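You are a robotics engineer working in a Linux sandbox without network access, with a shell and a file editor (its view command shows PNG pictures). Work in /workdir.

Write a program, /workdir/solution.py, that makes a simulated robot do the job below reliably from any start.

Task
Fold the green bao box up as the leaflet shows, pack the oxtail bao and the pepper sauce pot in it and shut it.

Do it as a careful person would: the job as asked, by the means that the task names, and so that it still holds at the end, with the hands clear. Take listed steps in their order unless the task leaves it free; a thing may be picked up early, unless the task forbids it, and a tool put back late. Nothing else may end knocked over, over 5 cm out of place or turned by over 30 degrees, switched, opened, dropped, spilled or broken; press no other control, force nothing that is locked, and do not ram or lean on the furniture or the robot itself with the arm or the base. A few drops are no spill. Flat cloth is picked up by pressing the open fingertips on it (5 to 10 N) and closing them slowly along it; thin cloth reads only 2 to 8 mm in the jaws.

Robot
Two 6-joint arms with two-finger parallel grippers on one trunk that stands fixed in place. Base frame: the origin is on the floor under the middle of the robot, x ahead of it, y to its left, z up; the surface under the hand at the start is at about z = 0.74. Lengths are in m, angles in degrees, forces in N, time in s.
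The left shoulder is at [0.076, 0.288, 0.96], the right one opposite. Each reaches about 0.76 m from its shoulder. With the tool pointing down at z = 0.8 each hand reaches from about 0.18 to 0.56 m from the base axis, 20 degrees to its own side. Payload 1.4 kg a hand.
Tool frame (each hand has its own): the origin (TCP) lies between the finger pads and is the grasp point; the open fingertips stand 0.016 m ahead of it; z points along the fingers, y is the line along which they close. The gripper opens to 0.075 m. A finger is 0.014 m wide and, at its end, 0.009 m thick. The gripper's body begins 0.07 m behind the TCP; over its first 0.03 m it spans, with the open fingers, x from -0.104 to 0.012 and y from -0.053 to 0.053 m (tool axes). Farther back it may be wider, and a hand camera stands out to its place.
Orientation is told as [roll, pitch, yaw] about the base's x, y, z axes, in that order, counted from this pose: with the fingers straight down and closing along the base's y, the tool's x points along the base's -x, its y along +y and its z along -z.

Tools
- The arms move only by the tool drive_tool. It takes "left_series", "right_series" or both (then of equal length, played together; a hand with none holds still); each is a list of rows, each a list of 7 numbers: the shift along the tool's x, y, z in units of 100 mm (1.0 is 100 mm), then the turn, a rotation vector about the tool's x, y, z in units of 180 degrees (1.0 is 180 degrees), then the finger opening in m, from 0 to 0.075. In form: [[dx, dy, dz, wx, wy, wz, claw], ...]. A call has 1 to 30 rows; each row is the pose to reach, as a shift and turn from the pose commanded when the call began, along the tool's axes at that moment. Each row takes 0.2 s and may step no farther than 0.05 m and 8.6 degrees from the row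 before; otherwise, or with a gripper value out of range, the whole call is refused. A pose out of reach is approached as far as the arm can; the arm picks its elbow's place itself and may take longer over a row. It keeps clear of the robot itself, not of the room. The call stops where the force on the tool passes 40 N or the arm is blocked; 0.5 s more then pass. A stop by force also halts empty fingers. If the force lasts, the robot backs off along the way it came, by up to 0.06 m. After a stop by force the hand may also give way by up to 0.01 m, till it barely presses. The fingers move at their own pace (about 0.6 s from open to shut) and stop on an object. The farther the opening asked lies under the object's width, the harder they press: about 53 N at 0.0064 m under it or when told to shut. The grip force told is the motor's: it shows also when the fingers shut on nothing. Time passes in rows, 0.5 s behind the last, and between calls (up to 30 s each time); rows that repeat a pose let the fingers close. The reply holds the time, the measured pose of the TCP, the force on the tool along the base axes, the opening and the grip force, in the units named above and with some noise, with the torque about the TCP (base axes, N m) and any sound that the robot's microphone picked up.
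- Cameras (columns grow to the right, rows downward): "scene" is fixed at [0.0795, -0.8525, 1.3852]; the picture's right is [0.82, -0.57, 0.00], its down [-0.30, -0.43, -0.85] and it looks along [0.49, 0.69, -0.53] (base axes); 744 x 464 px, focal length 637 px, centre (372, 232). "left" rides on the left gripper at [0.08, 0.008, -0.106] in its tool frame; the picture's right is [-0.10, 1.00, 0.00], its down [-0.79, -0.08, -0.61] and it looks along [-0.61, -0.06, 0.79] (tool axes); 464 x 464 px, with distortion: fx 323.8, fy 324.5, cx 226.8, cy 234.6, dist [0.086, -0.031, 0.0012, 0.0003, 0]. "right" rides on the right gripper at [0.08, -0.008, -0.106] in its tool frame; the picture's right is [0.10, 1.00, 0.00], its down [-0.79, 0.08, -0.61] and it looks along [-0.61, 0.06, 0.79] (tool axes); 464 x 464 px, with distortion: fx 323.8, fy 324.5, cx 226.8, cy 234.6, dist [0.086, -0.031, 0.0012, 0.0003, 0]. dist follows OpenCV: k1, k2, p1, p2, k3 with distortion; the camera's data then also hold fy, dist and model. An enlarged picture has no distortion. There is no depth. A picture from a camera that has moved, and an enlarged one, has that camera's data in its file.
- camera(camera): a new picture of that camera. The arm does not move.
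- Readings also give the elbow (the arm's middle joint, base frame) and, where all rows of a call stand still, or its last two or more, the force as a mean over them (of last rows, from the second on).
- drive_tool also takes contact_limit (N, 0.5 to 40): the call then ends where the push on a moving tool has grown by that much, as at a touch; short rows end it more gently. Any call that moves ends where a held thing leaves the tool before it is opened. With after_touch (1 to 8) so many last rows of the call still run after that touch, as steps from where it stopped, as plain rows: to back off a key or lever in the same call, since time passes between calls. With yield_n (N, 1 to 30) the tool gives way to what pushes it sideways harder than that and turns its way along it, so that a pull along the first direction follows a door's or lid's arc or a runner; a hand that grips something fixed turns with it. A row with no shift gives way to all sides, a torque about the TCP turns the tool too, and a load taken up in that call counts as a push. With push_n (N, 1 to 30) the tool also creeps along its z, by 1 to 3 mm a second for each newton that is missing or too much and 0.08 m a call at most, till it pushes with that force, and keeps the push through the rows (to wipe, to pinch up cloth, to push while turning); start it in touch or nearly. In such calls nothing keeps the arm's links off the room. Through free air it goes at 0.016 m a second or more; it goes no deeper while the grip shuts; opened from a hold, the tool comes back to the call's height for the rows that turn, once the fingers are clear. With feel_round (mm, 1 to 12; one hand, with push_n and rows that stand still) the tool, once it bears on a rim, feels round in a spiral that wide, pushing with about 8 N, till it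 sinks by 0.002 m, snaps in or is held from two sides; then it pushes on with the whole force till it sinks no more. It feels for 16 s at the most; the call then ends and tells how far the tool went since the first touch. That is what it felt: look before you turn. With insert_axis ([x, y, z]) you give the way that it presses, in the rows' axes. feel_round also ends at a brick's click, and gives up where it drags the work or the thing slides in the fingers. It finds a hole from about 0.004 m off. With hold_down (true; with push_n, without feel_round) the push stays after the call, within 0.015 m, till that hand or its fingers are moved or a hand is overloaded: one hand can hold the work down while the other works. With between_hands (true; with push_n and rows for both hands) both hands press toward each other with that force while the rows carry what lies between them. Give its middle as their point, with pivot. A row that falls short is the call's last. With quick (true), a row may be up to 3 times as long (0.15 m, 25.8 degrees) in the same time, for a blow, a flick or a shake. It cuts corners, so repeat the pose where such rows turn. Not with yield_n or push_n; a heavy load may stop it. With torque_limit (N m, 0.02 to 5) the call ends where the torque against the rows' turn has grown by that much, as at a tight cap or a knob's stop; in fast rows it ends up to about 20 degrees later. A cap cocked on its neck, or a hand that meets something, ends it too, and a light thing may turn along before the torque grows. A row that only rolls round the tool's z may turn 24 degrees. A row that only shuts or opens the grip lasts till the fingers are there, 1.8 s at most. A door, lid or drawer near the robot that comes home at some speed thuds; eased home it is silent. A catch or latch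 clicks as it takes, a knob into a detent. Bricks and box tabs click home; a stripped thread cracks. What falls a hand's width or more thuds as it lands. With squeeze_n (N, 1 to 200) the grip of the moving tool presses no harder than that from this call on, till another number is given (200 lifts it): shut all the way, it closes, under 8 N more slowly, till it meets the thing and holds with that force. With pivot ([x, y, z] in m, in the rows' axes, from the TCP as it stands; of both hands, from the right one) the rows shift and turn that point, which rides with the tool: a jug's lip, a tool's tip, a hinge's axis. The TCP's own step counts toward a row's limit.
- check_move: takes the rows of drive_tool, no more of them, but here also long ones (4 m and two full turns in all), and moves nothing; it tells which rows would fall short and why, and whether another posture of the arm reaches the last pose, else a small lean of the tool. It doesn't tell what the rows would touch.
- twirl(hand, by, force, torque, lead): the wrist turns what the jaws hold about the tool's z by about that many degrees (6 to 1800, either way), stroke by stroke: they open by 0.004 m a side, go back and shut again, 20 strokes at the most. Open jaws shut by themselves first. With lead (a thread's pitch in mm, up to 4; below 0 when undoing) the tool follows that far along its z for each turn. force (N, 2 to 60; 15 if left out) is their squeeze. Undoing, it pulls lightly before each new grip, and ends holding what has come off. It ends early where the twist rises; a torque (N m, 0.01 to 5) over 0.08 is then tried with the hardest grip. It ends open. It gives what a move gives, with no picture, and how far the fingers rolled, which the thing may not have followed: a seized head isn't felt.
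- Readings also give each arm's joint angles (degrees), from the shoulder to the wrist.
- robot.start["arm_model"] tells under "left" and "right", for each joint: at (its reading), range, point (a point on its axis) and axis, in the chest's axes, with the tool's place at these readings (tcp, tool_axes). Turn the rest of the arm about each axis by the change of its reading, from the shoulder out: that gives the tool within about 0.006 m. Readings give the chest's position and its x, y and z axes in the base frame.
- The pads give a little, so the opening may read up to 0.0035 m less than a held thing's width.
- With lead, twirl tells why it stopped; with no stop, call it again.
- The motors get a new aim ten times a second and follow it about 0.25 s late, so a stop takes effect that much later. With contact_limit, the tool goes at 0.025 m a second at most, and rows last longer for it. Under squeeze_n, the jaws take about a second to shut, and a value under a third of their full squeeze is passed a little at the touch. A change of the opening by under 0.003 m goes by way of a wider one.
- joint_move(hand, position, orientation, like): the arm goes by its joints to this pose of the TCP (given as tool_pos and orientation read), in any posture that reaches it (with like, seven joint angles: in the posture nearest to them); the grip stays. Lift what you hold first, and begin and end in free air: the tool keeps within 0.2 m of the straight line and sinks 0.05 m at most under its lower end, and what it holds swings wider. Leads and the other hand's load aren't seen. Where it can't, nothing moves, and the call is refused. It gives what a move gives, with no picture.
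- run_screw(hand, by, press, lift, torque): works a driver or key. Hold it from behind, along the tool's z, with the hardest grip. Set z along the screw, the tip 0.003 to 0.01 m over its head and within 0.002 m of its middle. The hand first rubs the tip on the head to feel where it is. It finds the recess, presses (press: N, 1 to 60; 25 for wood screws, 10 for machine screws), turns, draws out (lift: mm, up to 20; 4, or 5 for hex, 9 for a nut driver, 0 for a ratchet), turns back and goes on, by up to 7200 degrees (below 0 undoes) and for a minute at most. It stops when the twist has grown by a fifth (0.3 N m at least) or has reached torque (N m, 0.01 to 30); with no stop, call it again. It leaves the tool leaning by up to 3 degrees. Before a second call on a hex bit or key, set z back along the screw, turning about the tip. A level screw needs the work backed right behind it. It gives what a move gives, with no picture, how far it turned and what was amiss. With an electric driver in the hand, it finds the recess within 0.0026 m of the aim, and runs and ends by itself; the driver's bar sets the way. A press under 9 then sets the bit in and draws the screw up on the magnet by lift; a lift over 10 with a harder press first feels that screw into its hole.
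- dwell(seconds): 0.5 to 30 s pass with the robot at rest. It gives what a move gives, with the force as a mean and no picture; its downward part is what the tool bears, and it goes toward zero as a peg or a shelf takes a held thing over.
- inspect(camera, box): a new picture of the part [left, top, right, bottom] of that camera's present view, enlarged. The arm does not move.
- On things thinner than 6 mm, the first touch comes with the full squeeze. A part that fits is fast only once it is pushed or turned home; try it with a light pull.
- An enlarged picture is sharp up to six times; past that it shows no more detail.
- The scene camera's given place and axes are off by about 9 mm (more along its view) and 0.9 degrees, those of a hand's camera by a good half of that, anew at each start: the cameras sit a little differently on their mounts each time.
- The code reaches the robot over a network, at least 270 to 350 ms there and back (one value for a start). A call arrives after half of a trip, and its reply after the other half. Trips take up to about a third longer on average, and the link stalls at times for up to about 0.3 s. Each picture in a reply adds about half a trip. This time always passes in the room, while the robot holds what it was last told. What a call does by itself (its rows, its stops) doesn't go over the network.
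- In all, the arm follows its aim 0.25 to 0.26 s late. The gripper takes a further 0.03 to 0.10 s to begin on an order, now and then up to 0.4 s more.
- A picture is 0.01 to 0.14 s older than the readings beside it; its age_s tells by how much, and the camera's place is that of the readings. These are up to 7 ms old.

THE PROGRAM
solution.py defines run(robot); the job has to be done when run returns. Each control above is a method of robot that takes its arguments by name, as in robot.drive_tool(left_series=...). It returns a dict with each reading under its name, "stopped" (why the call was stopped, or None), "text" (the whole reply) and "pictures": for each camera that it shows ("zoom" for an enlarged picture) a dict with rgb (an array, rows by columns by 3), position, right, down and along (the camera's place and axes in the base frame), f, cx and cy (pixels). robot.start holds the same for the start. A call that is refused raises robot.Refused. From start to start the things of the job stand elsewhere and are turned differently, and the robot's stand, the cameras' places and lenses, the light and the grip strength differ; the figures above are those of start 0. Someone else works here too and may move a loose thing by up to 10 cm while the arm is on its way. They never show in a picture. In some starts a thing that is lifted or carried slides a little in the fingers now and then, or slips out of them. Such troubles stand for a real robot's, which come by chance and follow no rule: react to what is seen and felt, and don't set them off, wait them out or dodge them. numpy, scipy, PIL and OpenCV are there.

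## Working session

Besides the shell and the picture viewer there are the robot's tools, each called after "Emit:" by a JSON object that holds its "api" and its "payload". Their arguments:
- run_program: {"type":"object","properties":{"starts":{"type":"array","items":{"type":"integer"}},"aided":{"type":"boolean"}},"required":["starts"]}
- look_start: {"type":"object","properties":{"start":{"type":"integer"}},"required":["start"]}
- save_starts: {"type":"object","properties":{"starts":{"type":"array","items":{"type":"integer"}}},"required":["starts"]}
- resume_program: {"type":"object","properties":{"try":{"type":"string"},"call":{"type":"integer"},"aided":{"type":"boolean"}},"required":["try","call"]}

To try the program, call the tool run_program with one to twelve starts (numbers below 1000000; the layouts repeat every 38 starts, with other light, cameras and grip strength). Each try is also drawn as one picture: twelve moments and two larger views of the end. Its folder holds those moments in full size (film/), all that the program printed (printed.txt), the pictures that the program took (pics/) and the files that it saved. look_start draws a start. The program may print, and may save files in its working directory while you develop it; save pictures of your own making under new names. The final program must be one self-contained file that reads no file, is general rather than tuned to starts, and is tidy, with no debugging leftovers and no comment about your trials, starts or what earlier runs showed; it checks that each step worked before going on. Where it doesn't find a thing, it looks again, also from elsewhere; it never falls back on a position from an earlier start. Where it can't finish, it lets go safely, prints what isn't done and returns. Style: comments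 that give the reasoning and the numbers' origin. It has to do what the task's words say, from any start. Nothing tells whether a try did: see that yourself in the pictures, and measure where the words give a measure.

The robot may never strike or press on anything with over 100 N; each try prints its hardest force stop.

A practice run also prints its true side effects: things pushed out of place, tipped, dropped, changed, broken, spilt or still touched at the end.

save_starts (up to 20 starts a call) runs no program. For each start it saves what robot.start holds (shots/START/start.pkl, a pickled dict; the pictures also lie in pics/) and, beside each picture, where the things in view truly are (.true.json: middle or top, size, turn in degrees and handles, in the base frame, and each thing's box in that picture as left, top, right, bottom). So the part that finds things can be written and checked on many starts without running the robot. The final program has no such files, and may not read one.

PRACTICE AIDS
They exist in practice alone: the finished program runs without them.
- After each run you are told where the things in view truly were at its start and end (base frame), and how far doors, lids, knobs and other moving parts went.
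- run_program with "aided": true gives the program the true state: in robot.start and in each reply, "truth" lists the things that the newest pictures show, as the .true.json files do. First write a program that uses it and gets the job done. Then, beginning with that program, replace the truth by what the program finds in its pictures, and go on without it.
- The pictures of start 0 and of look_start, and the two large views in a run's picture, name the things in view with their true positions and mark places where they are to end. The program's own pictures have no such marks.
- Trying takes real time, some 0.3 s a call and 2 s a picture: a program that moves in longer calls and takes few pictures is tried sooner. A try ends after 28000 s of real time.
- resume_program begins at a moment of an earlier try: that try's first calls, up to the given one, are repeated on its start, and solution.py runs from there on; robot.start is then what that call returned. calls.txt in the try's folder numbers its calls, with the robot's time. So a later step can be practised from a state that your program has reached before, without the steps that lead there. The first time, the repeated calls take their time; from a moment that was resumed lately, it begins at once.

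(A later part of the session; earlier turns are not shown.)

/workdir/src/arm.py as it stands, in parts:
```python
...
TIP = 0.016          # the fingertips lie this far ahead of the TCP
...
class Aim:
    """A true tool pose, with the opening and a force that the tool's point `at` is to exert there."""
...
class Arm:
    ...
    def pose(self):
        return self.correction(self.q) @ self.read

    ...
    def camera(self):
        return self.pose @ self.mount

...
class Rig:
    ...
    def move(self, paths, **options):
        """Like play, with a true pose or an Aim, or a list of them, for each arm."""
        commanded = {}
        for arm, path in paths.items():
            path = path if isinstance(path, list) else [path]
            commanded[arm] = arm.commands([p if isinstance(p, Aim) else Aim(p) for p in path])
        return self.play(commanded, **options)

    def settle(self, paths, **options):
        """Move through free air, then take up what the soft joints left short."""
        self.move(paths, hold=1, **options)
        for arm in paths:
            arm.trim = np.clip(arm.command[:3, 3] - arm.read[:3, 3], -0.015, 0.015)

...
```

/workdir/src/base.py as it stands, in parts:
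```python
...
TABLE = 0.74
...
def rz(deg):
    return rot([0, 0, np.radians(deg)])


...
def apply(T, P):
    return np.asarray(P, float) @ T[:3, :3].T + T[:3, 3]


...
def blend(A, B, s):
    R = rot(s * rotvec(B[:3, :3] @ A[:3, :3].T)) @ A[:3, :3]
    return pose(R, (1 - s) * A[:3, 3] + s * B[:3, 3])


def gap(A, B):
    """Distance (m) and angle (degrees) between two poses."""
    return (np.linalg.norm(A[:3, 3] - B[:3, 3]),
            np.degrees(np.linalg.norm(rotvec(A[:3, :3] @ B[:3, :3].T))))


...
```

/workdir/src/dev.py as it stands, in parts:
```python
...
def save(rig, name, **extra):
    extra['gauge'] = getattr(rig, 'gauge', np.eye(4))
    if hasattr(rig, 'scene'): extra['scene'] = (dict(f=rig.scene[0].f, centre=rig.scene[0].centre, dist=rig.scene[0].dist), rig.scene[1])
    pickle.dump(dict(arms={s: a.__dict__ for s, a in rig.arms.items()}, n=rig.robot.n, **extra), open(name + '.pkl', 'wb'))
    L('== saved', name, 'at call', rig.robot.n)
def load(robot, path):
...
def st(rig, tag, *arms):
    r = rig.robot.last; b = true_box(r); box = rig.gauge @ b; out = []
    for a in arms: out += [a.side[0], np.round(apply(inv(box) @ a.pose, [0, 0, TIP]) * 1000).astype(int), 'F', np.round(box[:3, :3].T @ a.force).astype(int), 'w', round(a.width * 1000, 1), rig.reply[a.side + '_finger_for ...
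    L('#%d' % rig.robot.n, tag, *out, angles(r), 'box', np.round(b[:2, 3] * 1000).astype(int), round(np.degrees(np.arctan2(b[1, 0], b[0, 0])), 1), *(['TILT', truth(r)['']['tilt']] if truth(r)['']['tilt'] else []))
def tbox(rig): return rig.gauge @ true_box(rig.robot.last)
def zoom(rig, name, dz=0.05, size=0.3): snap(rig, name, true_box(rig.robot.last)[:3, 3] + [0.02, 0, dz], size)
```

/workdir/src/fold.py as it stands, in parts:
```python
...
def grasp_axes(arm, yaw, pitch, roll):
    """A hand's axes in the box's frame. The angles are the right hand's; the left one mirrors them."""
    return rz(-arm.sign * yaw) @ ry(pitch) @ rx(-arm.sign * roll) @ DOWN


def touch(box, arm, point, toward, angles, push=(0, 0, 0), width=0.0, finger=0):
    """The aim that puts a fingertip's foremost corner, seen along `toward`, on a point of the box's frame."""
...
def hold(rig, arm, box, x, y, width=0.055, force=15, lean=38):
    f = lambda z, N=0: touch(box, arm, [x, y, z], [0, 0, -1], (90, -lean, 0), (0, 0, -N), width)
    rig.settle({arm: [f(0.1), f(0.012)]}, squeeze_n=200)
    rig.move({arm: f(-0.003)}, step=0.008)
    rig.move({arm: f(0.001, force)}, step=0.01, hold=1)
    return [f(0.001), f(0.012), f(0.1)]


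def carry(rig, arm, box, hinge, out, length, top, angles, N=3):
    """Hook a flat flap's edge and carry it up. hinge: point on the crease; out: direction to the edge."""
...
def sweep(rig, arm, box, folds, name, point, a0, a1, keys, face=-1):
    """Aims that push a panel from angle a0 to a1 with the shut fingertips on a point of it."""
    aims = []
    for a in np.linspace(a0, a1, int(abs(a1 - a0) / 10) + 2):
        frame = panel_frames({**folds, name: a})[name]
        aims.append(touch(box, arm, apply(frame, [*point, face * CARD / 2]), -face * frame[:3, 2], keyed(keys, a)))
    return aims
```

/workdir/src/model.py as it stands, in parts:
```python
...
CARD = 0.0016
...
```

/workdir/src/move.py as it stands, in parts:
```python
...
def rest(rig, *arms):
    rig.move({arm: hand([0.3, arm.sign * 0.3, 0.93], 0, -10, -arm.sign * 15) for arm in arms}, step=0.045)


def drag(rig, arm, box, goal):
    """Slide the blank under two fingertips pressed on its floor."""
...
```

```bash
cd /workdir; cat src/vision0.py src/calib.py src/dev.py src/fold.py src/move.py src/f1.py src/f3.py
```

```text
from scipy.optimize import least_squares
FLAT = panel_frames({})
_out = first_hit(FLAT, np.array([0, 0, 1.0]), RIM_POINT + RIM_NORMAL * 0.004)[1] < 0
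P0 = RIM_POINT[_out] + [0, 0, CARD / 2]; N0 = RIM_NORMAL[_out]; T0 = np.cross([0, 0, 1], N0)
def fit_flat(v, C, reaches=(45, 25, 12, 6, 3, 3)):
    C0 = C.copy(); x = np.zeros(6)
    dark = ((v.light < 90) & (v.green < 0.12 * v.light + 4)).astype(np.uint8)
    dark = cv2.morphologyEx(dark, cv2.MORPH_OPEN, np.ones((3, 3)))
    v.blocked = cv2.dilate(dark, np.ones((7, 7))).astype(np.float32)
    cam = lambda x: C0 @ pose(rot(x[3:]), x[:3])
    for reach in reaches:
        W = inv(cam(x)); uv = v.pixels(apply(W, P0)); t = v.pixels(apply(W, P0 + T0 * 1e-3)) - uv; o = v.pixels(apply(W, P0 + N0 * 1e-3)) - uv
        n = np.c_[t[:, 1], -t[:, 0]]; n /= np.linalg.norm(n, axis=1)[:, None] + 1e-9; n *= np.sign((n * o).sum(1))[:, None]
        s = np.arange(-reach - 2, reach + 2.01, 0.5)
        line = uv[:, None] + n[:, None] * s[None, :, None]
        g = v.sample(v.green, line); b = v.sample(v.blocked, line, 1.0)
        d = g[:, :-4] - g[:, 4:]; d[np.isnan(d) | (b[:, 2:-2] > 0)] = 0; s = s[2:-2]
        k = np.argmax(d * (1 - 0.4 * (s / reach) ** 2), 1); k = np.clip(k, 2, len(s) - 3); i = np.arange(len(k))
        w = np.maximum(d[i[:, None], k[:, None] + np.arange(-2, 3)] - 0.6 * d[i, k][:, None], 0) + 1e-9
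        off = (w * s[k[:, None] + np.arange(-2, 3)]).sum(1) / w.sum(1)
        ok = d[i, k] > 8
        tgt = (uv * n).sum(1) + off
        f = lambda x: np.r_[((v.pixels(apply(inv(cam(x)), P0[ok])) * n[ok]).sum(1) - tgt[ok]), x[:3] / 0.01 * reach * 0.2, x[3:] / 0.06 * reach * 0.2]
        r = least_squares(f, x, loss='cauchy', f_scale=max(0.5, reach / 6), x_scale=[.01] * 3 + [.05] * 3); x = r.x
    return cam(x), int((np.abs(r.fun[:-6]) < 1).sum())
def find_tip(light, guess):
    """The pixel of a fingertip's end, in a picture in which the finger is the darkest thing."""
    x0, y0 = np.round(guess).astype(int) - 36
    patch = cv2.resize(light[y0:y0 + 72, x0:x0 + 72], None, fx=4, fy=4, interpolation=cv2.INTER_CUBIC)
    level = 0.5 * (np.percentile(patch, 4) + np.percentile(patch[:100], 20))
    labels = cv2.connectedComponents((patch < level).astype(np.uint8))[1]
    foot = labels[-1][labels[-1] > 0]
    if not len(foot):
        return None
    rows, cols = np.nonzero(labels == np.bincount(foot).argmax())
    top = rows.min()
    if top == 0:
        return None
    return np.array([x0 + (cols[np.abs(rows - top - 10) <= 4].mean() + 0.5) / 4, y0 + top / 4]) - 0.5


def hand(tip, yaw=0.0, pitch=0.0, roll=0.0, at=(0, 0, TIP)):
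    """The tool pose that puts the tool's point `at` on `tip`."""
    R = rz(yaw) @ ry(pitch) @ rx(roll) @ DOWN
    return pose(R, np.asarray(tip, float) - R @ at)


def calibrate(rig, box, shots):
    """Fit joint errors, camera mounts and the blank's place to the camera poses that the blank shows."""
    data = {}
    for arm in rig.arms.values():
        own = [s for s in shots if s["arm"] is arm]
        view, width = own[0]["view"], own[0]["width"]
        ends = np.array([[0.006, s * (width / 2 + 0.001), 0.0142] for s in (-1, 1)])
        light = np.median([s["view"].light for s in own], 0).astype(np.float32)
        tips = [find_tip(light, guess) for guess in view.pixels(apply(inv(arm.told_mount), ends))]
        data[arm] = own, view, ends, np.array(tips), [(arm.loads(s["q"]), inv(arm.forward(s["q"])[0]) @ s["read"]) for s in own]
    spread = np.r_[[0.005] * 3, [0.01] * 3, np.radians([0.7, 0.7, 0.7, 2, 1, 2]),
                   np.radians([1e-3, 0.3, 1, 1, 1, 1e-3]), np.radians([1e-3, 0.3, 0.1, 0.25, 0.25, 0.25])]
    spread = np.r_[0.02, 0.02, 0.05, spread, spread]

    def unpack(x):
        for arm, own in zip(data, x[3:].reshape(2, -1)):
            arm.mount = arm.told_mount @ pose(rot(own[3:6]), own[:3])
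            arm.error = own[6:].reshape(3, 6)
        return pose(rot([0, 0, x[2]]) @ box[:3, :3], box[:3, 3] + [x[0], x[1], 0])

    def misses(x):
        place, result = unpack(x), [x / spread]
        for arm, (own, view, ends, tips, known) in data.items():
            result.append((view.pixels(apply(inv(arm.mount), ends)) - tips).ravel() / 0.4)
            for shot, (loads, tool) in zip(own, known):
                T = arm.forward(shot["q"] + (arm.error * loads).sum(0))[0] @ tool
                seen = place @ shot["camera"] @ inv(arm.mount)
                result += [(seen[:3, 3] - T[:3, 3]) / 0.0007, rotvec(seen[:3, :3] @ T[:3, :3].T) / 0.003]
        return np.concatenate(result)

    fit = least_squares(misses, np.zeros(len(spread)), x_scale=spread, loss="soft_l1", f_scale=2, max_nfev=12)
    L('calib', fit.cost, fit.nfev, np.round(fit.x[:3], 4))
    for arm in data: L(arm.side, np.round(arm.mount[:3, 3] * 1000, 1), np.round(np.degrees(arm.error), 2))
    L('rms', np.sqrt(np.mean(fit.fun[len(spread):] ** 2)), 'max', np.abs(fit.fun[len(spread):]).max())
    return unpack(fit.x)


def survey(rig, box):
    shots = []
    for arm, s in ((rig.left, 1), (rig.right, -1)):
        other = rig.right if arm is rig.left else rig.left
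        rig.move({other: Aim(hand([0.27, -s * 0.4, 0.92]), OPEN)}, step=0.045)
        for x, y, h, yaw, pitch, roll in (
                (0.0, 0.10, 0.12, 0, 0, -15), (0.0, 0.06, 0.11, -50, 0, 0), (0.02, 0.07, 0.09, -90, -15, 10),
                (0.06, 0.05, 0.10, -90, -20, -25), (0.0, 0.0, 0.10, -40, -15, -25), (0.0, 0.02, 0.10, 0, -25, 0),
                (0.04, 0.02, 0.12, 0, -5, -40), (0.0, 0.10, 0.10, 45, 0, 0), (0.06, 0.10, 0.08, 0, 10, -20)):
            T = hand(box[:3, 3] + [x - 0.03, s * y, h], s * yaw, pitch, s * roll)
            if arm.margin(T) < 4:
                L('skip', arm.side, x, y, yaw, pitch, roll)
                continue
            rig.move({arm: Aim(T, OPEN)}, step=0.045, hold=2)
            view = rig.look(arm.side)
            camera, count = fit_flat(view, inv(box) @ arm.camera)
            L(arm.side, count)
            shots.append(dict(arm=arm, view=view, camera=camera, q=arm.q, read=arm.read, width=arm.width))
    return calibrate(rig, box, shots)
import pickle, time, os
_LOG = open('log.txt', 'w')
def L(*a):
    print(*[np.round(x, 4).tolist() if isinstance(x, np.ndarray) else round(float(x), 4) if isinstance(x, (float, np.floating)) else x for x in a], file=_LOG, flush=True)
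def truth(r):
    return {t['name'].replace('green bao box', '').strip(): t for t in r.get('truth', [])}
def angles(r):
    return ' '.join('%s=%.0f' % (''.join(w[0] for w in n.split()), t['now']) for n, t in sorted(truth(r).items()) if 'now' in t and abs(t['now']) > 0.9)
def true_box(r):
    b = truth(r)['']
    return pose(rz(b['yaw'] + 90), b['centre'][:2] + [TABLE + CARD / 2])
_STD = set(['stopped', 'text', 'time', 'chest position', 'chest axes', 'truth', 'pictures'] + [s + k for s in ('left', 'right') for k in ('_tool_pos', '_orientation', '_force', '_mean force', '_wrist_torque', '_grip_width', '_finger_force', '_joint angles', '_elbow', " joints allow a turn about the tool's z of")])
class Spy:
    """counts calls, logs unusual reply keys"""
    def __init__(self, robot):
        self.r = robot; self.start = robot.start; self.Refused = robot.Refused; self.n = 0; self.last = robot.start
    def __getattr__(self, name):
        def call(**kw):
            r = getattr(self.r, name)(**kw); self.n += 1; self.last = r
            extra = {k: v for k, v in r.items() if k not in _STD}
            if name in ('drive_tool', 'dwell', 'joint_move') and (extra or r['stopped']): L('   #%d' % self.n, name, r['stopped'], extra)
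            return r
        return call
def save(rig, name, **extra):
    extra['gauge'] = getattr(rig, 'gauge', np.eye(4))
    if hasattr(rig, 'scene'): extra['scene'] = (dict(f=rig.scene[0].f, centre=rig.scene[0].centre, dist=rig.scene[0].dist), rig.scene[1])
    pickle.dump(dict(arms={s: a.__dict__ for s, a in rig.arms.items()}, n=rig.robot.n, **extra), open(name + '.pkl', 'wb'))
    L('== saved', name, 'at call', rig.robot.n)
def load(robot, path):
    d = pickle.load(open('/workdir/runs/' + path + '.pkl', 'rb'))
    rig = Rig.__new__(Rig); rig.robot = Spy(robot); rig.robot.n = d['n']; rig.heard = ''
    rig.arms = {}
    for s in SIDES:
        a = Arm.__new__(Arm); a.trim = np.zeros(3); a.__dict__.update(d['arms'][s]); rig.arms[s] = a
        old = a.read; a.update(robot.start); g = gap(old, a.read); L('resume', s, 'off by', np.round(g, 4))
        if g[0] > 0.003: a.command = a.read @ inv(old) @ a.command
    rig.left, rig.right = rig.arms['left'], rig.arms['right']; rig.reply = robot.start
    rig.gauge = d.get('gauge', np.eye(4))
    if 'scene' in d:
        v = View.__new__(View); v.__dict__.update(d['scene'][0]); rig.scene = (v, d['scene'][1])
    return rig, d
def snap(rig, name, point=None, size=0.2, cam='scene'):
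    if point is None: im = rig.robot.camera(camera=cam)['pictures'][cam]['rgb']
    else:
        v = rig.scene if cam == 'scene' else None
        c = apply(inv(v[1]), point); uv = v[0].pixels(c); h = size / c[2] * v[0].f[0] / 2
        im = rig.robot.inspect(camera=cam, box=[float(max(uv[0] - h * 1.6, 0)), float(max(uv[1] - h, 0)), float(min(uv[0] + h * 1.6, 744)), float(min(uv[1] + h, 464))])['pictures']['zoom']['rgb']
    cv2.imwrite('s_%03d_%s.png' % (rig.robot.n, name), im[..., ::-1])
def status(rig, box, tag, arms=None):
    out = []
    for a in arms or rig.arms.values():
        out += [a.side[0], np.round(apply(inv(box) @ a.pose, [0, 0, TIP]) * 1000, 1), 'F', np.round(box[:3, :3].T @ a.force, 1), 'w', round(a.width * 1000, 1)]
    kdata(rig); t = truth(rig.robot.last); b = t.get('')
    L('#%d' % rig.robot.n, tag, *out, angles(rig.robot.last), (b['centre'], b['yaw'], b['tilt']) if b else '')
KD = []
def kdata(rig):
    for a in rig.arms.values():
        r = rig.reply; T, p, ax = a.forward(a.q)
        J = np.vstack([np.cross(ax, T[:3, 3] - p).T, ax.T])
        tau = J.T @ np.r_[a.force, r[a.side + '_wrist_torque']]
        dq = a.inverse(a.command, a.q) - a.inverse(a.read, a.q)
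        KD.append((a.side, dq, tau))
    pickle.dump(KD, open('kd.pkl', 'wb'))

_REF = {'': ('centre', (0, 0)), 'front wall': ('pivot', (-56, 0)), 'back wall': ('pivot', (56, 0)), 'left outer wall': ('pivot', (0, 90.7)), 'right outer wall': ('pivot', (0, -90.7))}
def true_box(r):
    t = truth(r); A = np.array([p for n, (k, p) in _REF.items() if n in t]) / 1000; B = np.array([t[n][k][:2] for n, (k, p) in _REF.items() if n in t])
    if len(A) < 3: return pose(rz(t['']['yaw'] + 90), t['']['centre'][:2] + [TABLE + CARD / 2])
    a, b = A - A.mean(0), B - B.mean(0); R = rz(np.degrees(np.arctan2((a[:, 0] * b[:, 1] - a[:, 1] * b[:, 0]).sum(), (a * b).sum())))
    return pose(R, np.r_[B.mean(0) - R[:2, :2] @ A.mean(0), TABLE + CARD / 2])
def st(rig, tag, *arms):
    r = rig.robot.last; b = true_box(r); box = rig.gauge @ b; out = []
    for a in arms: out += [a.side[0], np.round(apply(inv(box) @ a.pose, [0, 0, TIP]) * 1000).astype(int), 'F', np.round(box[:3, :3].T @ a.force).astype(int), 'w', round(a.width * 1000, 1), rig.reply[a.side + '_finger_force']]
    L('#%d' % rig.robot.n, tag, *out, angles(r), 'box', np.round(b[:2, 3] * 1000).astype(int), round(np.degrees(np.arctan2(b[1, 0], b[0, 0])), 1), *(['TILT', truth(r)['']['tilt']] if truth(r)['']['tilt'] else []))
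def tbox(rig): return rig.gauge @ true_box(rig.robot.last)
def zoom(rig, name, dz=0.05, size=0.3): snap(rig, name, true_box(rig.robot.last)[:3, 3] + [0.02, 0, dz], size)
THICK = 0.009        # a fingertip's thickness
HALF = 0.007         # and half its width


def grasp_axes(arm, yaw, pitch, roll):
    """A hand's axes in the box's frame. The angles are the right hand's; the left one mirrors them."""
    return rz(-arm.sign * yaw) @ ry(pitch) @ rx(-arm.sign * roll) @ DOWN


def touch(box, arm, point, toward, angles, push=(0, 0, 0), width=0.0, finger=0):
    """The aim that puts a fingertip's foremost corner, seen along `toward`, on a point of the box's frame."""
    R = grasp_axes(arm, *angles)
    middle = np.array([0, finger * (width + THICK) / 2, TIP])
    half = np.array([HALF, THICK / 2 if finger else THICK + width / 2, 0])
    at = middle + half * np.clip(R.T @ toward / 0.15, -1, 1)
    return Aim(box @ pose(R, point - R @ at), width, box[:3, :3] @ push, at)


def keyed(keys, x):
    keys = np.array(keys, float)
    return [np.interp(x, keys[:, 0], column) for column in keys[:, 1:].T]


def hold(rig, arm, box, x, y, width=0.055, force=15, lean=38):
    f = lambda z, N=0: touch(box, arm, [x, y, z], [0, 0, -1], (90, -lean, 0), (0, 0, -N), width)
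    rig.settle({arm: [f(0.1), f(0.012)]}, squeeze_n=200)
    rig.move({arm: f(-0.003)}, step=0.008)
    rig.move({arm: f(0.001, force)}, step=0.01, hold=1)
    return [f(0.001), f(0.012), f(0.1)]


def carry(rig, arm, box, hinge, out, length, top, angles, N=3):
    """Hook a flat flap's edge and carry it up. hinge: point on the crease; out: direction to the edge."""
    out, up = np.array(out, float), np.array([0, 0, 1.0])

    def f(a, r=length, z=0.0, push=0, down=0):
        along = out * np.cos(np.radians(a)) + up * np.sin(np.radians(a))
        return touch(box, arm, hinge + along * r + up * z, -out - up, angles, -along * push - up * down)

    clear = length + 0.007
    rig.settle({arm: [f(0, clear, 0.06), f(0, clear, 0.007)]}, squeeze_n=200)
    rig.move({arm: f(0, clear, -0.004)}, step=0.005, hold=1)
    rig.move({arm: f(0, length, -0.001, N + 2, 2)}, step=0.01, hold=2); st(rig, 'caught', arm)
    rig.move({arm: [f(a, push=N) for a in np.linspace(0, top, int(top / 9) + 1)[1:]]}, hold=1); st(rig, 'carried', arm)
    rig.move({arm: [f(top, length + 0.015), f(top * 0.6, length + 0.02), f(top * 0.3, length + 0.02)]}, hold=1); st(rig, 'let go', arm)


def sweep(rig, arm, box, folds, name, point, a0, a1, keys, face=-1):
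    """Aims that push a panel from angle a0 to a1 with the shut fingertips on a point of it."""
    aims = []
    for a in np.linspace(a0, a1, int(abs(a1 - a0) / 10) + 2):
        frame = panel_frames({**folds, name: a})[name]
        aims.append(touch(box, arm, apply(frame, [*point, face * CARD / 2]), -face * frame[:3, 2], keyed(keys, a)))
    return aims
def heading(T):
    return np.degrees(np.arctan2(T[1, 0], T[0, 0]))


def rest(rig, *arms):
    rig.move({arm: hand([0.3, arm.sign * 0.3, 0.93], 0, -10, -arm.sign * 15) for arm in arms}, step=0.045)


def drag(rig, arm, box, goal):
    """Slide the blank under two fingertips pressed on its floor."""
    turn = heading(goal) - heading(box)
    yaw = -heading(box) - turn / 2

    def f(B, z, push=(0, 0, 0)):
        return Aim(B @ hand([0, 0, z], yaw), OPEN, push)

    way = goal[:3, 3] - box[:3, 3]
    push = np.array([0, 0, -6.0]) + 2.0 * way / max(np.linalg.norm(way), 0.02)
    rig.settle({arm: [f(box, 0.09), f(box, 0.012)]}, squeeze_n=200)
    rig.move({arm: f(box, -0.003)}, step=0.008)
    rig.move({arm: f(box, 0.001, (0, 0, -6))}, step=0.01)
    rig.move({arm: [f(blend(box, goal, s), 0.001, push) for s in np.linspace(0, 1, 6)]}, step=0.015, turn=5, hold=1); st(rig, 'dragged', arm)
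    here = arm.pose
    rig.move({arm: [pose(None, (0, 0, z)) @ here for z in (0.0, 0.015, 0.09)]}); st(rig, 'up', arm)


def shift(rig, arm, centre, yaw, to, height):
    f = lambda p, z, grip=None: Aim(hand([p[0], p[1], TABLE + z], yaw, -10), grip)
    rig.settle({arm: [f(centre, 0.1, OPEN), f(centre, 0.06)]}, squeeze_n=200)
    rig.move({arm: f(centre, height)}, step=0.015, hold=1)
    rig.move({arm: f(centre, height, 0.0)}, hold=6, squeeze_n=10); L('grip', arm.width, arm.force)
    rig.move({arm: [f(centre, 0.07), f(to, 0.07)]}, step=0.02); L('carried', arm.width)
    rig.move({arm: f(to, height)}, step=0.012, hold=1)
    rig.move({arm: f(to, height, OPEN)}, hold=3, squeeze_n=200)
    rig.move({arm: f(to, 0.1)})
def run(robot):
    rig = Rig(Spy(robot)); Lh, Rh = rig.left, rig.right; rig.gauge = np.eye(4)
    v = View(robot.start['pictures']['scene']); rig.scene = (v, v.told); t0 = truth(robot.start)
    box = survey(rig, true_box(robot.start))
    rest(rig, Lh, Rh)
    rig.robot.camera(camera='scene'); rig.gauge = box @ inv(true_box(rig.robot.last)); t0.update(truth(rig.robot.last))
    b, p = t0['oxtail bao'], t0['pepper sauce pot']
    shift(rig, Lh, apply(rig.gauge, b['centre']), (b['yaw'] + 90) % 180 - 90, (0.42, 0.50), 0.008)
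    shift(rig, Rh, apply(rig.gauge, p['centre']), 0, (0.36, -0.43), 0.008)
    rest(rig, Lh, Rh)
    goal = pose(rz(20), (0.375, 0, box[2, 3]))
    for _ in range(3):
        d, a = gap(tbox(rig), goal)
        if d < 0.01 and a < 3: break
        drag(rig, Rh, tbox(rig), goal)
    box = survey(rig, tbox(rig))
    rest(rig, Lh, Rh)
    rig.robot.camera(camera='scene'); rig.gauge = box @ inv(true_box(rig.robot.last)); L(rig.gauge)
    st(rig, 'ready', Lh, Rh)
    save(rig, 'cal')
def run(robot):
    rig, d = load(robot, '023_start0/cal'); Lh, Rh = rig.left, rig.right
    rig.robot.camera(camera='scene'); st(rig, 'begin')
    up = hold(rig, Lh, tbox(rig), 0.025, 0.015, 0.045, 22); st(rig, 'held', Lh)
    carry(rig, Rh, tbox(rig), np.array([-0.056, -0.028, 0]), (-1, 0, 0), 0.0663, 75, (90, -10, 0), 5)
    rig.move({Lh: up})
    up = hold(rig, Lh, tbox(rig), 0.0, 0.2, 0.075, 20, 40); st(rig, 'held', Lh)
    keys = [(15, 90, -15, -15), (60, 90, -15, -10), (145, 90, -15, 0)]
    sw = lambda a, b: sweep(rig, Rh, tbox(rig), {}, 'front', (-0.056 - 0.052, -0.04), a, b, keys)
    rig.move({Rh: sw(20, 145)}, hold=1); st(rig, 'over', Rh)
    rig.robot.dwell(seconds=5)
    rig.move({Rh: sw(145, 55)}, hold=1); st(rig, 'back', Rh)
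    rig.move({Rh: touch(tbox(rig), Rh, [-0.12, -0.06, 0.12], [0, 0, -1], (60, -15, 0))})
    rig.move({Rh: touch(tbox(rig), Rh, [0.05, -0.17, 0.12], [0, 0, -1], (0, -10, 0))})
    save(rig, 'front')
    carry(rig, Rh, tbox(rig), np.array([0.18, -0.0825, 0]), (0, -1, 0), 0.0583, 45, (0, -12, 0), 3)
    save(rig, 'wing')
    box = tbox(rig); T = lambda x, y, z, *a: touch(box, Rh, [x, y, z], [0, 1, 0], a)
    rig.settle({Rh: T(0.18, -0.15, 0.010, 0, -5, 30)}); st(rig, 'before', Rh)
    rig.move({Rh: [T(0.18, -0.128, 0.011, 0, -5, 35), T(0.178, -0.114, 0.018, 0, -5, 62)]}, step=0.01); st(rig, 'under', Rh)
    keys = [(12, 0.115, -0.088, 0, -5, 65), (25, 0.105, -0.075, 0, -5, 65), (45, 0.095, -0.072, 0, 0, 65), (65, 0.085, -0.072, 5, 10, 65),
            (90, 0.075, -0.072, 10, 15, 60), (110, 0.058, -0.072, 15, 10, 55), (145, 0.052, -0.072, 25, -20, 45)]
    def at(a):
        r, y, *ang = keyed(keys, a); fr = panel_frames({'back': a})['back']
        return touch(box, Rh, apply(fr, [0.056 + r, y, -0.0008]), fr[:3, 2], ang)
    sw = lambda a, b: [at(x) for x in np.linspace(a, b, int(abs(a - b) / 8) + 2)]
    for a, b in ((12, 13), (13, 30), (30, 60), (60, 95), (95, 120), (120, 145)):
        rig.move({Rh: sw(a, b)}, step=0.015, hold=1); st(rig, 'back %d' % b, Rh)
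        if b in (60, 145): zoom(rig, 'back')
    rig.robot.dwell(seconds=5)
    rig.move({Rh: sw(145, 62)}, hold=1); st(rig, 'back', Rh); zoom(rig, 'end')
    save(rig, 'back')
```

```bash
cd /workdir; cat body.py clear.py plan2.py offline.py build.py tile.py; ls runs | tail -5; ls start0/pics shots/0 shots/0/pics
```

```text
"""offline collision model + drawing"""
from offline import *
globals().update(load_src('base','model','vision0','arm','calib','fold'))
from scipy.spatial import ConvexHull
np.set_printoptions(precision=3,suppress=True,linewidth=200)
START = pickle.load(open('/workdir/shots/0/start.pkl','rb'))
ARMS = {s: Arm(START, s) for s in SIDES}
def boxv(x0,x1,y0,y1,z0,z1): return np.array([[x,y,z] for x in (x0,x1) for y in (y0,y1) for z in (z0,z1)])
def cyl(a,b,r,n=10):
    a,b=np.array(a,float),np.array(b,float); d=unit(b-a); u=unit(np.cross(d,[.3,.5,.8])); v=np.cross(d,u)
    t=np.arange(n)*2*np.pi/n; c=r*(np.outer(np.cos(t),u)+np.outer(np.sin(t),v))
    return np.r_[a+c,b+c]
def hand_parts(side,w):
    P={}
    for s in (1,-1):
        P['finger%+d'%s]=np.array([[x,s*(w/2+y),0.016] for x in (-.007,.007) for y in (0,.009)]+[[x,s*(w/2+y),-0.058] for x in (-.074,.007) for y in (0,.022)])
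    h=max(0.042,w/2+0.022)
    P['body']=boxv(-.100,.012,-h,h,-.09,-.058)
    P['motor']=cyl((-.044,0,-.09),(-.044,0,-.2),.031)
    cy=0.008 if side=='left' else -0.008
    P['camera']=boxv(.066,.102,cy-.014,cy+.014,-.128,-.092)
    P['stalk']=cyl((-.02,0,-.12),(.08,cy,-.112),.006,4)
    return P
def arm_parts(arm,q):
    T,p,ax=arm.forward(q); P={}
    c=apply(T,[-.044,0,0]); z=T[:3,2]; foot=c+z*((p[4]-c)@z); out=unit(p[4]-foot)
    P['j6']=cyl(foot+out*.03,foot+out*.088,.031)
    P['j5']=cyl(p[3]-ax[3]*.037,p[3]+ax[3]*.037,.033)
    P['link']=cyl(p[3],foot+out*.04,.028)
    f=unit(p[3]-p[2]); up=np.cross(f,ax[2]); up*=np.sign(up@(p[2]-p[1]))
    P['fore']=cyl(p[2]+up*.05+f*.02,p[3],.036)
    P['elbow']=cyl(p[2]-ax[2]*.045,p[2]+ax[2]*.045,.04)
    P['upper']=cyl(p[1],p[2],.036)
    return P
def all_parts(side,T,w,q=None):
    a=ARMS[side]; q=a.inverse(T,a.zero) if q is None else q
    P={n:apply(T,v) for n,v in hand_parts(side,w).items()}; P.update(arm_parts(a,q)); return P
def draw_parts(im,P,proj,col):
    for v in P.values():
        cv2.polylines(im,[cv2.convexHull(np.round(proj(v)).astype(np.int32))],True,col,1,cv2.LINE_AA)
if __name__=='__main__':
    ims=[]
    for k in (0,12,3):
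        st=pickle.load(open(f'shots/{k}/start.pkl','rb')); v=View(st['pictures']['scene']); im=cv2.resize(v.rgb[...,::-1],None,fx=2,fy=2,interpolation=cv2.INTER_CUBIC)
        im=np.clip(255*(im/255.)**.6,0,255).astype(np.uint8)
        for s in SIDES:
            a=Arm(st,s); P={n:apply(a.read,x) for n,x in hand_parts(s,a.width).items()}; P.update(arm_parts(a,a.q))
            draw_parts(im,P,lambda X:v.pixels(apply(inv(v.told),X))*2+.5,(0,0,255) if s=='right' else (255,0,0))
        ims.append(im[:620,:900] if k!=3 else im[300:920,300:1200])
    cv2.imwrite('v/a.png',np.hstack(ims[::2]))
"""offline clearance of hand/arm against the card, table and other arm"""
from body import *
def panel_points(step=0.005):
    out={}
    for i,n in enumerate(NAMES):
        o=PANELS[n][3]; lo,hi=o.min(0),o.max(0)
        g=np.array([[x,y] for x in np.arange(lo[0]+step/2,hi[0],step*1.6) for y in np.arange(lo[1]+step/2,hi[1],step*1.6)]).reshape(-1,2)
        g=g[inside(o,g)] if len(g) else g
        out[n]=np.r_[np.c_[g,np.zeros(len(g))],RIM_POINT[RIM_PANEL==i],np.c_[o,np.zeros(len(o))]]
    return out
PP=panel_points()
def card_points(folds,box=np.eye(4)):
    fr=panel_frames(folds); P=[apply(box@fr[n],PP[n]) for n in NAMES]
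    return np.vstack(P), np.concatenate([[i]*len(p) for i,p in enumerate(P)])
_H={}
def hulls(side,w,cut=0.015):
    key=(side,round(w,4),cut)
    if key not in _H:
        P=hand_parts(side,w)
        for k in ('finger+1','finger-1'):
            v=P[k].copy(); t=cut/0.074
            v[:4]=v[:4]+(v[4:]-v[:4])*t; P['tip'+k[-2:]]=np.r_[P[k][:4],v[:4]]; P[k]=v
        _H[key]={n:(np.unique(np.round(ConvexHull(v).equations,6),axis=0),v) for n,v in P.items()}
    return _H[key]
def sd(eq,Q): return (Q@eq[:,:3].T+eq[:,3]).max(1)
def clearance(side,T,w,pts,arm=True,q=None):
    """part -> (mm, what). T in base frame; pts=(points,labels) in base frame"""
    P,lab=pts; Q=apply(inv(T),P); out={}
    for n,(eq,v) in hulls(side,w).items():
        d=sd(eq,Q); k=d.argmin(); z=apply(T,v)[:,2].min()-TABLE
        out[n]=(d[k]*1000-.8,NAMES[lab[k]]) if d[k]<z else (z*1000,'table')
    if arm:
        a=ARMS[side]; q=a.inverse(T,a.zero) if q is None else q
        for n,v in arm_parts(a,q).items():
            if n in('elbow','upper'): continue
            d=sd(ConvexHull(v).equations,P); k=d.argmin(); z=v[:,2].min()-TABLE
            out[n]=(d[k]*1000-.8,NAMES[lab[k]]) if d[k]<z else (z*1000,'table')
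    return out
def worst(c,names=None):
    n=min((k for k in c if (k in names if names else not k.startswith(('tip','finger')))),key=lambda k:c[k][0]); return '%s-%s %.0f'%(n,c[n][1],c[n][0])
def report(side,T,w,folds,box,tag=''):
    c=clearance(side,T,w,card_points(folds,box))
    print(tag,'| m %.0f |'%ARMS[side].margin(T),worst(c,('tip+1','tip-1')),'|',worst(c,('finger+1','finger-1')),'|',worst(c))
def dense(v,n=3):
    h=ConvexHull(v); out=[v]
    for s in h.simplices:
        for a,b in ((0,1),(1,2),(0,2)): out.append(v[s[a]]+np.linspace(0,1,n+2)[1:-1,None]*(v[s[b]]-v[s[a]]))
    return np.vstack(out)
def between(Tl,wl,Tr,wr):
    A=all_parts('left',Tl,wl); B=all_parts('right',Tr,wr); best=(1,'')
    EA={n:ConvexHull(v).equations for n,v in A.items()}; EB={n:ConvexHull(v).equations for n,v in B.items()}
    DA={n:dense(v) for n,v in A.items()}; DB={n:dense(v) for n,v in B.items()}
    for a in A:
        for b in B:
            d=min(sd(EA[a],DB[b]).min(),sd(EB[b],DA[a]).min())
            if d<best[0]: best=(d,a+'-'+b)
    return '%s %.0f'%(best[1],best[0]*1000)
def boxat(x=0.35,y=0,h=0): return pose(rz(h),(x,y,TABLE+CARD/2))
def sketch(items,folds,box,size=420,span=0.56):
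    """three orthographic views; items=[(side,T,w)]"""
    ims=[]; fr=panel_frames(folds); c=box[:3,3]
    for R,o in ((np.array([[0,-1,0],[-1,0,0]]),[0.03,0,0]),(np.array([[0,-1,0],[0,0,-1]]),[0,0,0.2]),(np.array([[1,0,0],[0,0,-1]]),[0,0,0.2])):
        im=np.full((size,size,3),255,np.uint8); pr=lambda X:(X-c-o)@R.T*size/span+size/2
        for n in NAMES:
            cv2.polylines(im,[np.round(pr(apply(box@fr[n],np.c_[PANELS[n][3],np.zeros(len(PANELS[n][3]))]))).astype(np.int32)],True,(0,140,0),1,cv2.LINE_AA)
        for s,T,w in items: draw_parts(im,{k:v for k,v in all_parts(s,T,w).items() if k not in('elbow','upper','fore')},pr,(0,0,220) if s=='right' else (220,0,0))
        ims.append(im)
    return np.hstack(ims)
from clear import *
import itertools,sys
box=boxat(0.37)
def search(tag,folds,panel,point,w=0,face=-1,yaws=range(-105,121,15),pitches=range(-75,61,15),rolls=range(-45,91,15),n=3,side='right',finger=0):
    fr=panel_frames(folds)[panel]; nn=-face*fr[:3,2]; pts=card_points(folds,box); res=[]
    ys=(-.009,.009) if w==0 else (finger*w/2,finger*(w/2+.009))
    cs=np.array([[x,y,TIP] for x in(-.007,.007) for y in ys]); mid=cs.mean(0)
    for yaw,pitch,roll in itertools.product(yaws,pitches,rolls):
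        R=rz(yaw)@ry(pitch)@rx(roll)@DOWN; d=R[:,2]@nn
        if d<-0.2 or R[2,2]>0.1: continue
        lead=((cs-mid)@R.T@nn).max()
        T=box@hand(apply(fr,[point[0],point[1],0])-nn*(lead+.0008),yaw,pitch,roll,mid)
        c=clearance(side,T,w,pts,arm=False)
        s=min(min(v[0] for k,v in c.items() if not k.startswith(('tip','finger'))),3*min(c['finger+1'][0],c['finger-1'][0])+8,30)
        res.append((s,yaw,pitch,roll,T))
    res.sort(key=lambda r:-r[0]); out=[]
    for s,yaw,pitch,roll,T in res[:60]:
        m=ARMS[side].margin(T)
        if m>4: out.append((min(s,25)+0.15*min(m,40),yaw,pitch,roll,T))
    for s,yaw,pitch,roll,T in sorted(out,key=lambda r:-r[0])[:n]: report(side,T,w,folds,box,f'{tag} y{yaw} p{pitch} r{roll}')
if __name__=='__main__':
    for front in (0,85):
      for e in (0,45,90,120,150):
        search(f'front {front} ear {e}',{'back':83,'front':front,'right back ear':e},'right back ear',(0.056+0.03,-0.0886-0.038),n=2)
import pickle, numpy as np
def load_src(*names):
    g = {}
    exec(''.join(open(f'/workdir/src/{n}.py').read() + '\n' for n in names), g)
    return g
import sys
src=''.join(open(f'/workdir/src/{n}.py').read()+'\n\n' for n in sys.argv[1:])
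open('/workdir/solution.py','w').write(src.rstrip()+'\n')
compile(src,'solution.py','exec')
import sys,pickle,glob
from PIL import Image, ImageDraw
# tile.py cols height files...
cols=int(sys.argv[1]); h=int(sys.argv[2]); fs=sys.argv[3:]
ims=[Image.open(f).convert('RGB') for f in fs]
ims=[i.resize((round(i.width*h/i.height),h),Image.LANCZOS) for i in ims]
rows=[list(zip(ims,fs))[k:k+cols] for k in range(0,len(ims),cols)]
W=Image.new('RGB',(max(sum(i.width for i,_ in r) for r in rows),h*len(rows)))
d=ImageDraw.Draw(W)
for k,r in enumerate(rows):
    x=0
    for i,f in r: W.paste(i,(x,k*h)); d.text((x+3,k*h+2),f.split('/')[-1][:-4],fill=(255,255,0)); x+=i.width
W.save('/workdir/v/a.png')
027_start0
028_start0
029_start0
030_start0
031_start0
shots/0:
pics
start.pkl

shots/0/pics:
000_left.json
000_left.png
000_left.true.json
000_right.json
000_right.png
000_right.true.json
000_scene.json
000_scene.png
000_scene.true.json

start0/pics:
000_left.json
000_left.png
000_right.json
000_right.png
000_scene.json
000_scene.png
```

View /workdir/start0/pics/000_scene.png

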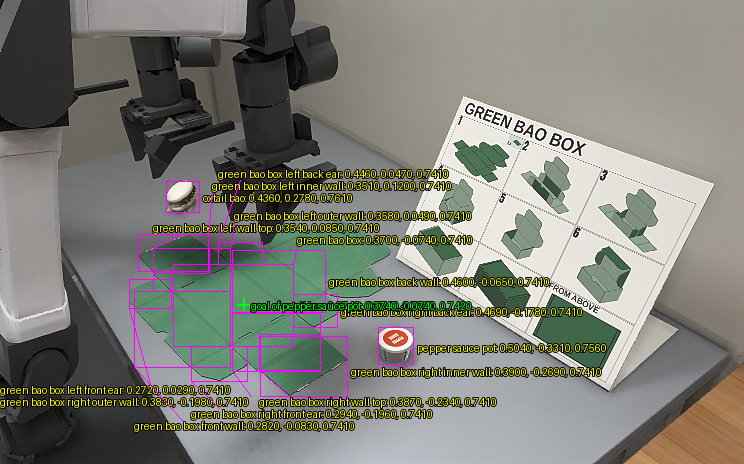

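```bash
cd /workdir
cat > src/g1.py <<'E'
def drag2(rig, box, goal, N=10):
    spots = {arm: np.array([0.0, arm.sign * 0.19, 0]) for arm in rig.arms.values()}
    def f(arm, B, z, push=(0, 0, 0)):
        p = apply(B, spots[arm] + [0, 0, z])
        return Aim(pose(grasp_axes(arm, 0, -5, 0), p - grasp_axes(arm, 0, -5, 0) @ [0, 0, TIP]), 0.0, push)
    rig.settle({a: [f(a, box, 0.09), f(a, box, 0.012)] for a in spots}, squeeze_n=200)
    rig.move({a: f(a, box, -0.003) for a in spots}, step=0.008)
    rig.move({a: f(a, box, 0.001, (0, 0, -N)) for a in spots}, step=0.01, hold=1); st(rig, 'pressed', *spots)
    way = {a: apply(goal, spots[a]) - apply(box, spots[a]) for a in spots}
    push = {a: np.array([0, 0, -N]) + 0.35 * N * way[a] / max(np.linalg.norm(way[a]), 0.01) for a in spots}
    rig.move({a: [f(a, blend(box, goal, s), 0.001, push[a]) for s in np.linspace(0, 1, 6)] for a in spots}, step=0.01, turn=5, hold=1); st(rig, 'dragged', *spots)
    rig.move({a: [pose(None, (0, 0, z)) @ a.pose for z in (0.0, 0.015, 0.09)] for a in spots}); st(rig, 'up', *spots)

def run(robot):
    rig, d = load(robot, '031_start0/cal'); Lh, Rh = rig.left, rig.right
    rig.robot.camera(camera='scene'); st(rig, 'begin')
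    goal = pose(rz(20), (0.375, 0, TABLE + CARD / 2))
    for _ in range(2):
        d, a = gap(tbox(rig), goal)
        if d < 0.01 and a < 3: break
        drag2(rig, tbox(rig), goal)
    save(rig, 'placed')
    rest(rig, Rh)
    up = hold(rig, Lh, tbox(rig), 0.025, 0.015, 0.045, 22); st(rig, 'held', Lh)
    carry(rig, Rh, tbox(rig), np.array([-0.056, -0.035, 0]), (-1, 0, 0), 0.0663, 75, (90, -10, 0), 5)
    rig.move({Lh: up})
    up = hold(rig, Lh, tbox(rig), 0.0, 0.2, 0.075, 20, 40); st(rig, 'held', Lh)
    keys = [(15, 90, -15, -15), (60, 90, -15, -10), (145, 90, -15, 0)]
    sw = lambda a, b: sweep(rig, Rh, tbox(rig), {}, 'front', (-0.056 - 0.052, -0.04), a, b, keys)
    rig.move({Rh: sw(20, 145)}, hold=1); st(rig, 'over', Rh); zoom(rig, 'over')
    rig.robot.dwell(seconds=5)
    rig.move({Rh: sw(145, 55)}, hold=1); st(rig, 'back', Rh)
    rig.move({Rh: touch(tbox(rig), Rh, [-0.12, -0.06, 0.12], [0, 0, -1], (60, -15, 0)), Lh: up})
    rest(rig, Lh, Rh)
    zoom(rig, 'front'); save(rig, 'front')
E
python3 build.py base model vision0 arm calib dev fold move g1
```

```text
(no output)
```

Emit:
{"api": "resume_program", "payload": {"try": "031_start0", "call": 104, "aided": true}}

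```text
start 0: the program ran to its end; ended at 274 s after 31 calls; force stops 0; side effects: none; picture: runs/032_start0/film.png
truly, at the start (base frame, m): green bao box middle [0.37, -0.074, 0.741], turned -84.0 degrees; oxtail bao middle [0.436, 0.278, 0.761], turned 51.0 degrees; green bao box inside top [0.374, -0.074, 0.742], turned -84.0 degrees; pepper sauce pot middle [0.504, -0.331, 0.756], turned -177.0 degrees; green bao box left wall top middle [0.354, 0.085, 0.741], turned to 0.0 degrees (shut 90.0, open 0.0); green bao box left outer wall middle [0.358, 0.049, 0.741], turned to -0.0 degrees (shut 90.0, open 0.0); green bao box left inner wall middle [0.351, 0.12, 0.741], turned to 0.0 degrees (shut 90.0, open 0.0); green bao box left front ear middle [0.272, 0.029, 0.741], turned to -0.0 degrees (shut 90.0, open 0.0); green bao box left back ear middle [0.446, 0.047, 0.741], turned to 0.0 degrees (shut 90.0, open 0.0); green bao box right wall top middle [0.387, -0.234, 0.741], turned to 0.0 degrees (shut 90.0, open 0.0); green bao box right inner wall middle [0.39, -0.269, 0.741], turned to 0.0 degrees (shut 90.0, open 0.0); green bao box right outer wall middle [0.383, -0.198, 0.741], turned to -0.0 degrees (shut 90.0, open 0.0); green bao box right front ear middle [0.294, -0.196, 0.741], turned to -0.0 degrees (shut 90.0, open 0.0); green bao box front wall middle [0.282, -0.083, 0.741], turned to 0.0 degrees (shut 90.0, open 0.0); green bao box right back ear middle [0.469, -0.178, 0.741], turned to 0.0 degrees (shut 90.0, open 0.0); green bao box back wall middle [0.46, -0.065, 0.741], turned to -0.0 degrees (shut 90.0, open 0.0)
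truly, at the end (base frame, m): green bao box middle [0.376, -0.01, 0.741], turned -76.0 degrees; oxtail bao middle [0.418, 0.5, 0.761], turned 50.0 degrees; green bao box inside top [0.38, -0.009, 0.742], turned -76.0 degrees; pepper sauce pot middle [0.362, -0.425, 0.756], turned -177.0 degrees; green bao box left inner wall middle [0.328, 0.18, 0.741], turned to 0.3 degrees (shut 90.0, open 0.0); green bao box right front ear middle [0.319, -0.141, 0.746], turned to 0.0 degrees (shut 90.0, open 0.0); green bao box right inner wall middle [0.424, -0.2, 0.741], turned to 0.3 degrees (shut 90.0, open 0.0); green bao box left wall top middle [0.336, 0.145, 0.741], turned to -0.3 degrees (shut 90.0, open 0.0); green bao box right wall top middle [0.415, -0.165, 0.741], turned to -0.3 degrees (shut 90.0, open 0.0); green bao box left outer wall middle [0.345, 0.111, 0.741], turned to 0.0 degrees (shut 90.0, open 0.0); green bao box right outer wall middle [0.406, -0.131, 0.741], turned to 0.0 degrees (shut 90.0, open 0.0); green bao box left front ear middle [0.263, 0.078, 0.746], turned to 0.0 degrees (shut 90.0, open 0.0); green bao box left back ear middle [0.433, 0.121, 0.741], turned to 0.0 degrees (shut 90.0, open 0.0); green bao box front wall middle [0.29, -0.032, 0.746], turned to 9.5 degrees (shut 90.0, open 0.0); green bao box right back ear middle [0.489, -0.098, 0.741], turned to 0.0 degrees (shut 90.0, open 0.0); green bao box left lid wing middle [0.522, 0.138, 0.741], turned to 0.1 degrees (shut 90.0, open 0.0)
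truly, parts that move: green bao box left wall top turns from 90 (shut) to 0 (open) degrees: 0 at the start, -0.3 to 0 on the way, -0.3 at the end; green bao box left outer wall turns from 90 (shut) to 0 (open) degrees: -0 at the start, -0.1 to -0 on the way, 0 at the end; green bao box left inner wall turns from 90 (shut) to 0 (open) degrees: 0 at the start, 0 to 0.3 on the way, 0.3 at the end; green bao box left front ear turns from 90 (shut) to 0 (open) degrees: -0 at the start, -0 to -0 on the way, 0 at the end; green bao box left back ear turns from 90 (shut) to 0 (open) degrees: 0 at the start, 0 to 0 on the way, 0 at the end; green bao box right wall top turns from 90 (shut) to 0 (open) degrees: 0 at the start, -0.3 to 0 on the way, -0.3 at the end; green bao box right inner wall turns from 90 (shut) to 0 (open) degrees: 0 at the start, 0 to 0.4 on the way, 0.3 at the end; green bao box right outer wall turns from 90 (shut) to 0 (open) degrees: -0 at the start, -0 to -0 on the way, 0 at the end
```

```bash
cd /workdir; R=$(ls -d runs/*|tail -1); cat $R/log.txt $R/printed.txt; python3 tile.py 2 400 $R/s_*
```

```text
resume left off by [0.0005, 0.3267]
resume right off by [0.0008, 0.424]
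#105 begin  box [368, -20] 7.8
#108 pressed l [0, 190, 1] F [-1, 0, 12] w 0.2 41.0 r [-1, -191, 1] F [-1, 0, 10] w 0.0 41.2  box [368, -20] 7.9
#109 dragged l [-8, 192, 1] F [4, -2, 10] w 0.2 41.2 r [4, -186, 1] F [-5, -2, 10] w 0.0 40.6  box [373, -10] 12.7
#110 up l [-10, 194, 88] F [2, -2, -1] w 0.2 40.7 r [2, -187, 86] F [-1, 0, -1] w 0.0 40.8  box [373, -10] 12.7
#113 pressed l [-1, 190, 1] F [0, -1, 12] w 0.2 41.2 r [0, -191, 1] F [-1, 1, 10] w 0.0 40.9  box [373, -10] 12.7
#114 dragged l [-6, 191, 1] F [5, -2, 9] w 0.2 41.0 r [3, -186, 1] F [-4, -2, 10] w 0.0 40.2  box [373, -8] 13.7
#115 up l [-9, 194, 87] F [-1, 3, -1] w 0.2 40.6 r [0, -188, 85] F [0, 0, -2] w 0.0 40.9  box [373, -8] 13.7
== saved placed at call 115
#119 held l [21, 16, 1] F [-1, 2, 23] w 45.2 0.1  box [374, -9] 13.8
#122 caught r [-128, -25, 2] F [-8, -1, 3] w 0.0 40.5  box [375, -9] 14.0
#123 carried r [-84, -28, 57] F [-1, -1, -1] w 0.0 40.8 fw=11 box [375, -9] 14.0
#124 let go r [-144, -27, 34] F [1, 0, 0] w 0.0 39.9 fw=11 box [375, -9] 14.0
#128 held l [-1, 197, 4] F [0, 0, 19] w 74.8 0.0 fw=11 box [375, -10] 14.2
#129 over r [-25, -34, 32] F [-1, 0, 0] w 0.0 40.7 fw=10 box [376, -10] 14.4
#132 back r [-97, -47, 36] F [2, -1, 1] w 0.0 40.7 fw=10 box [376, -10] 14.4
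== saved front at call 135
```

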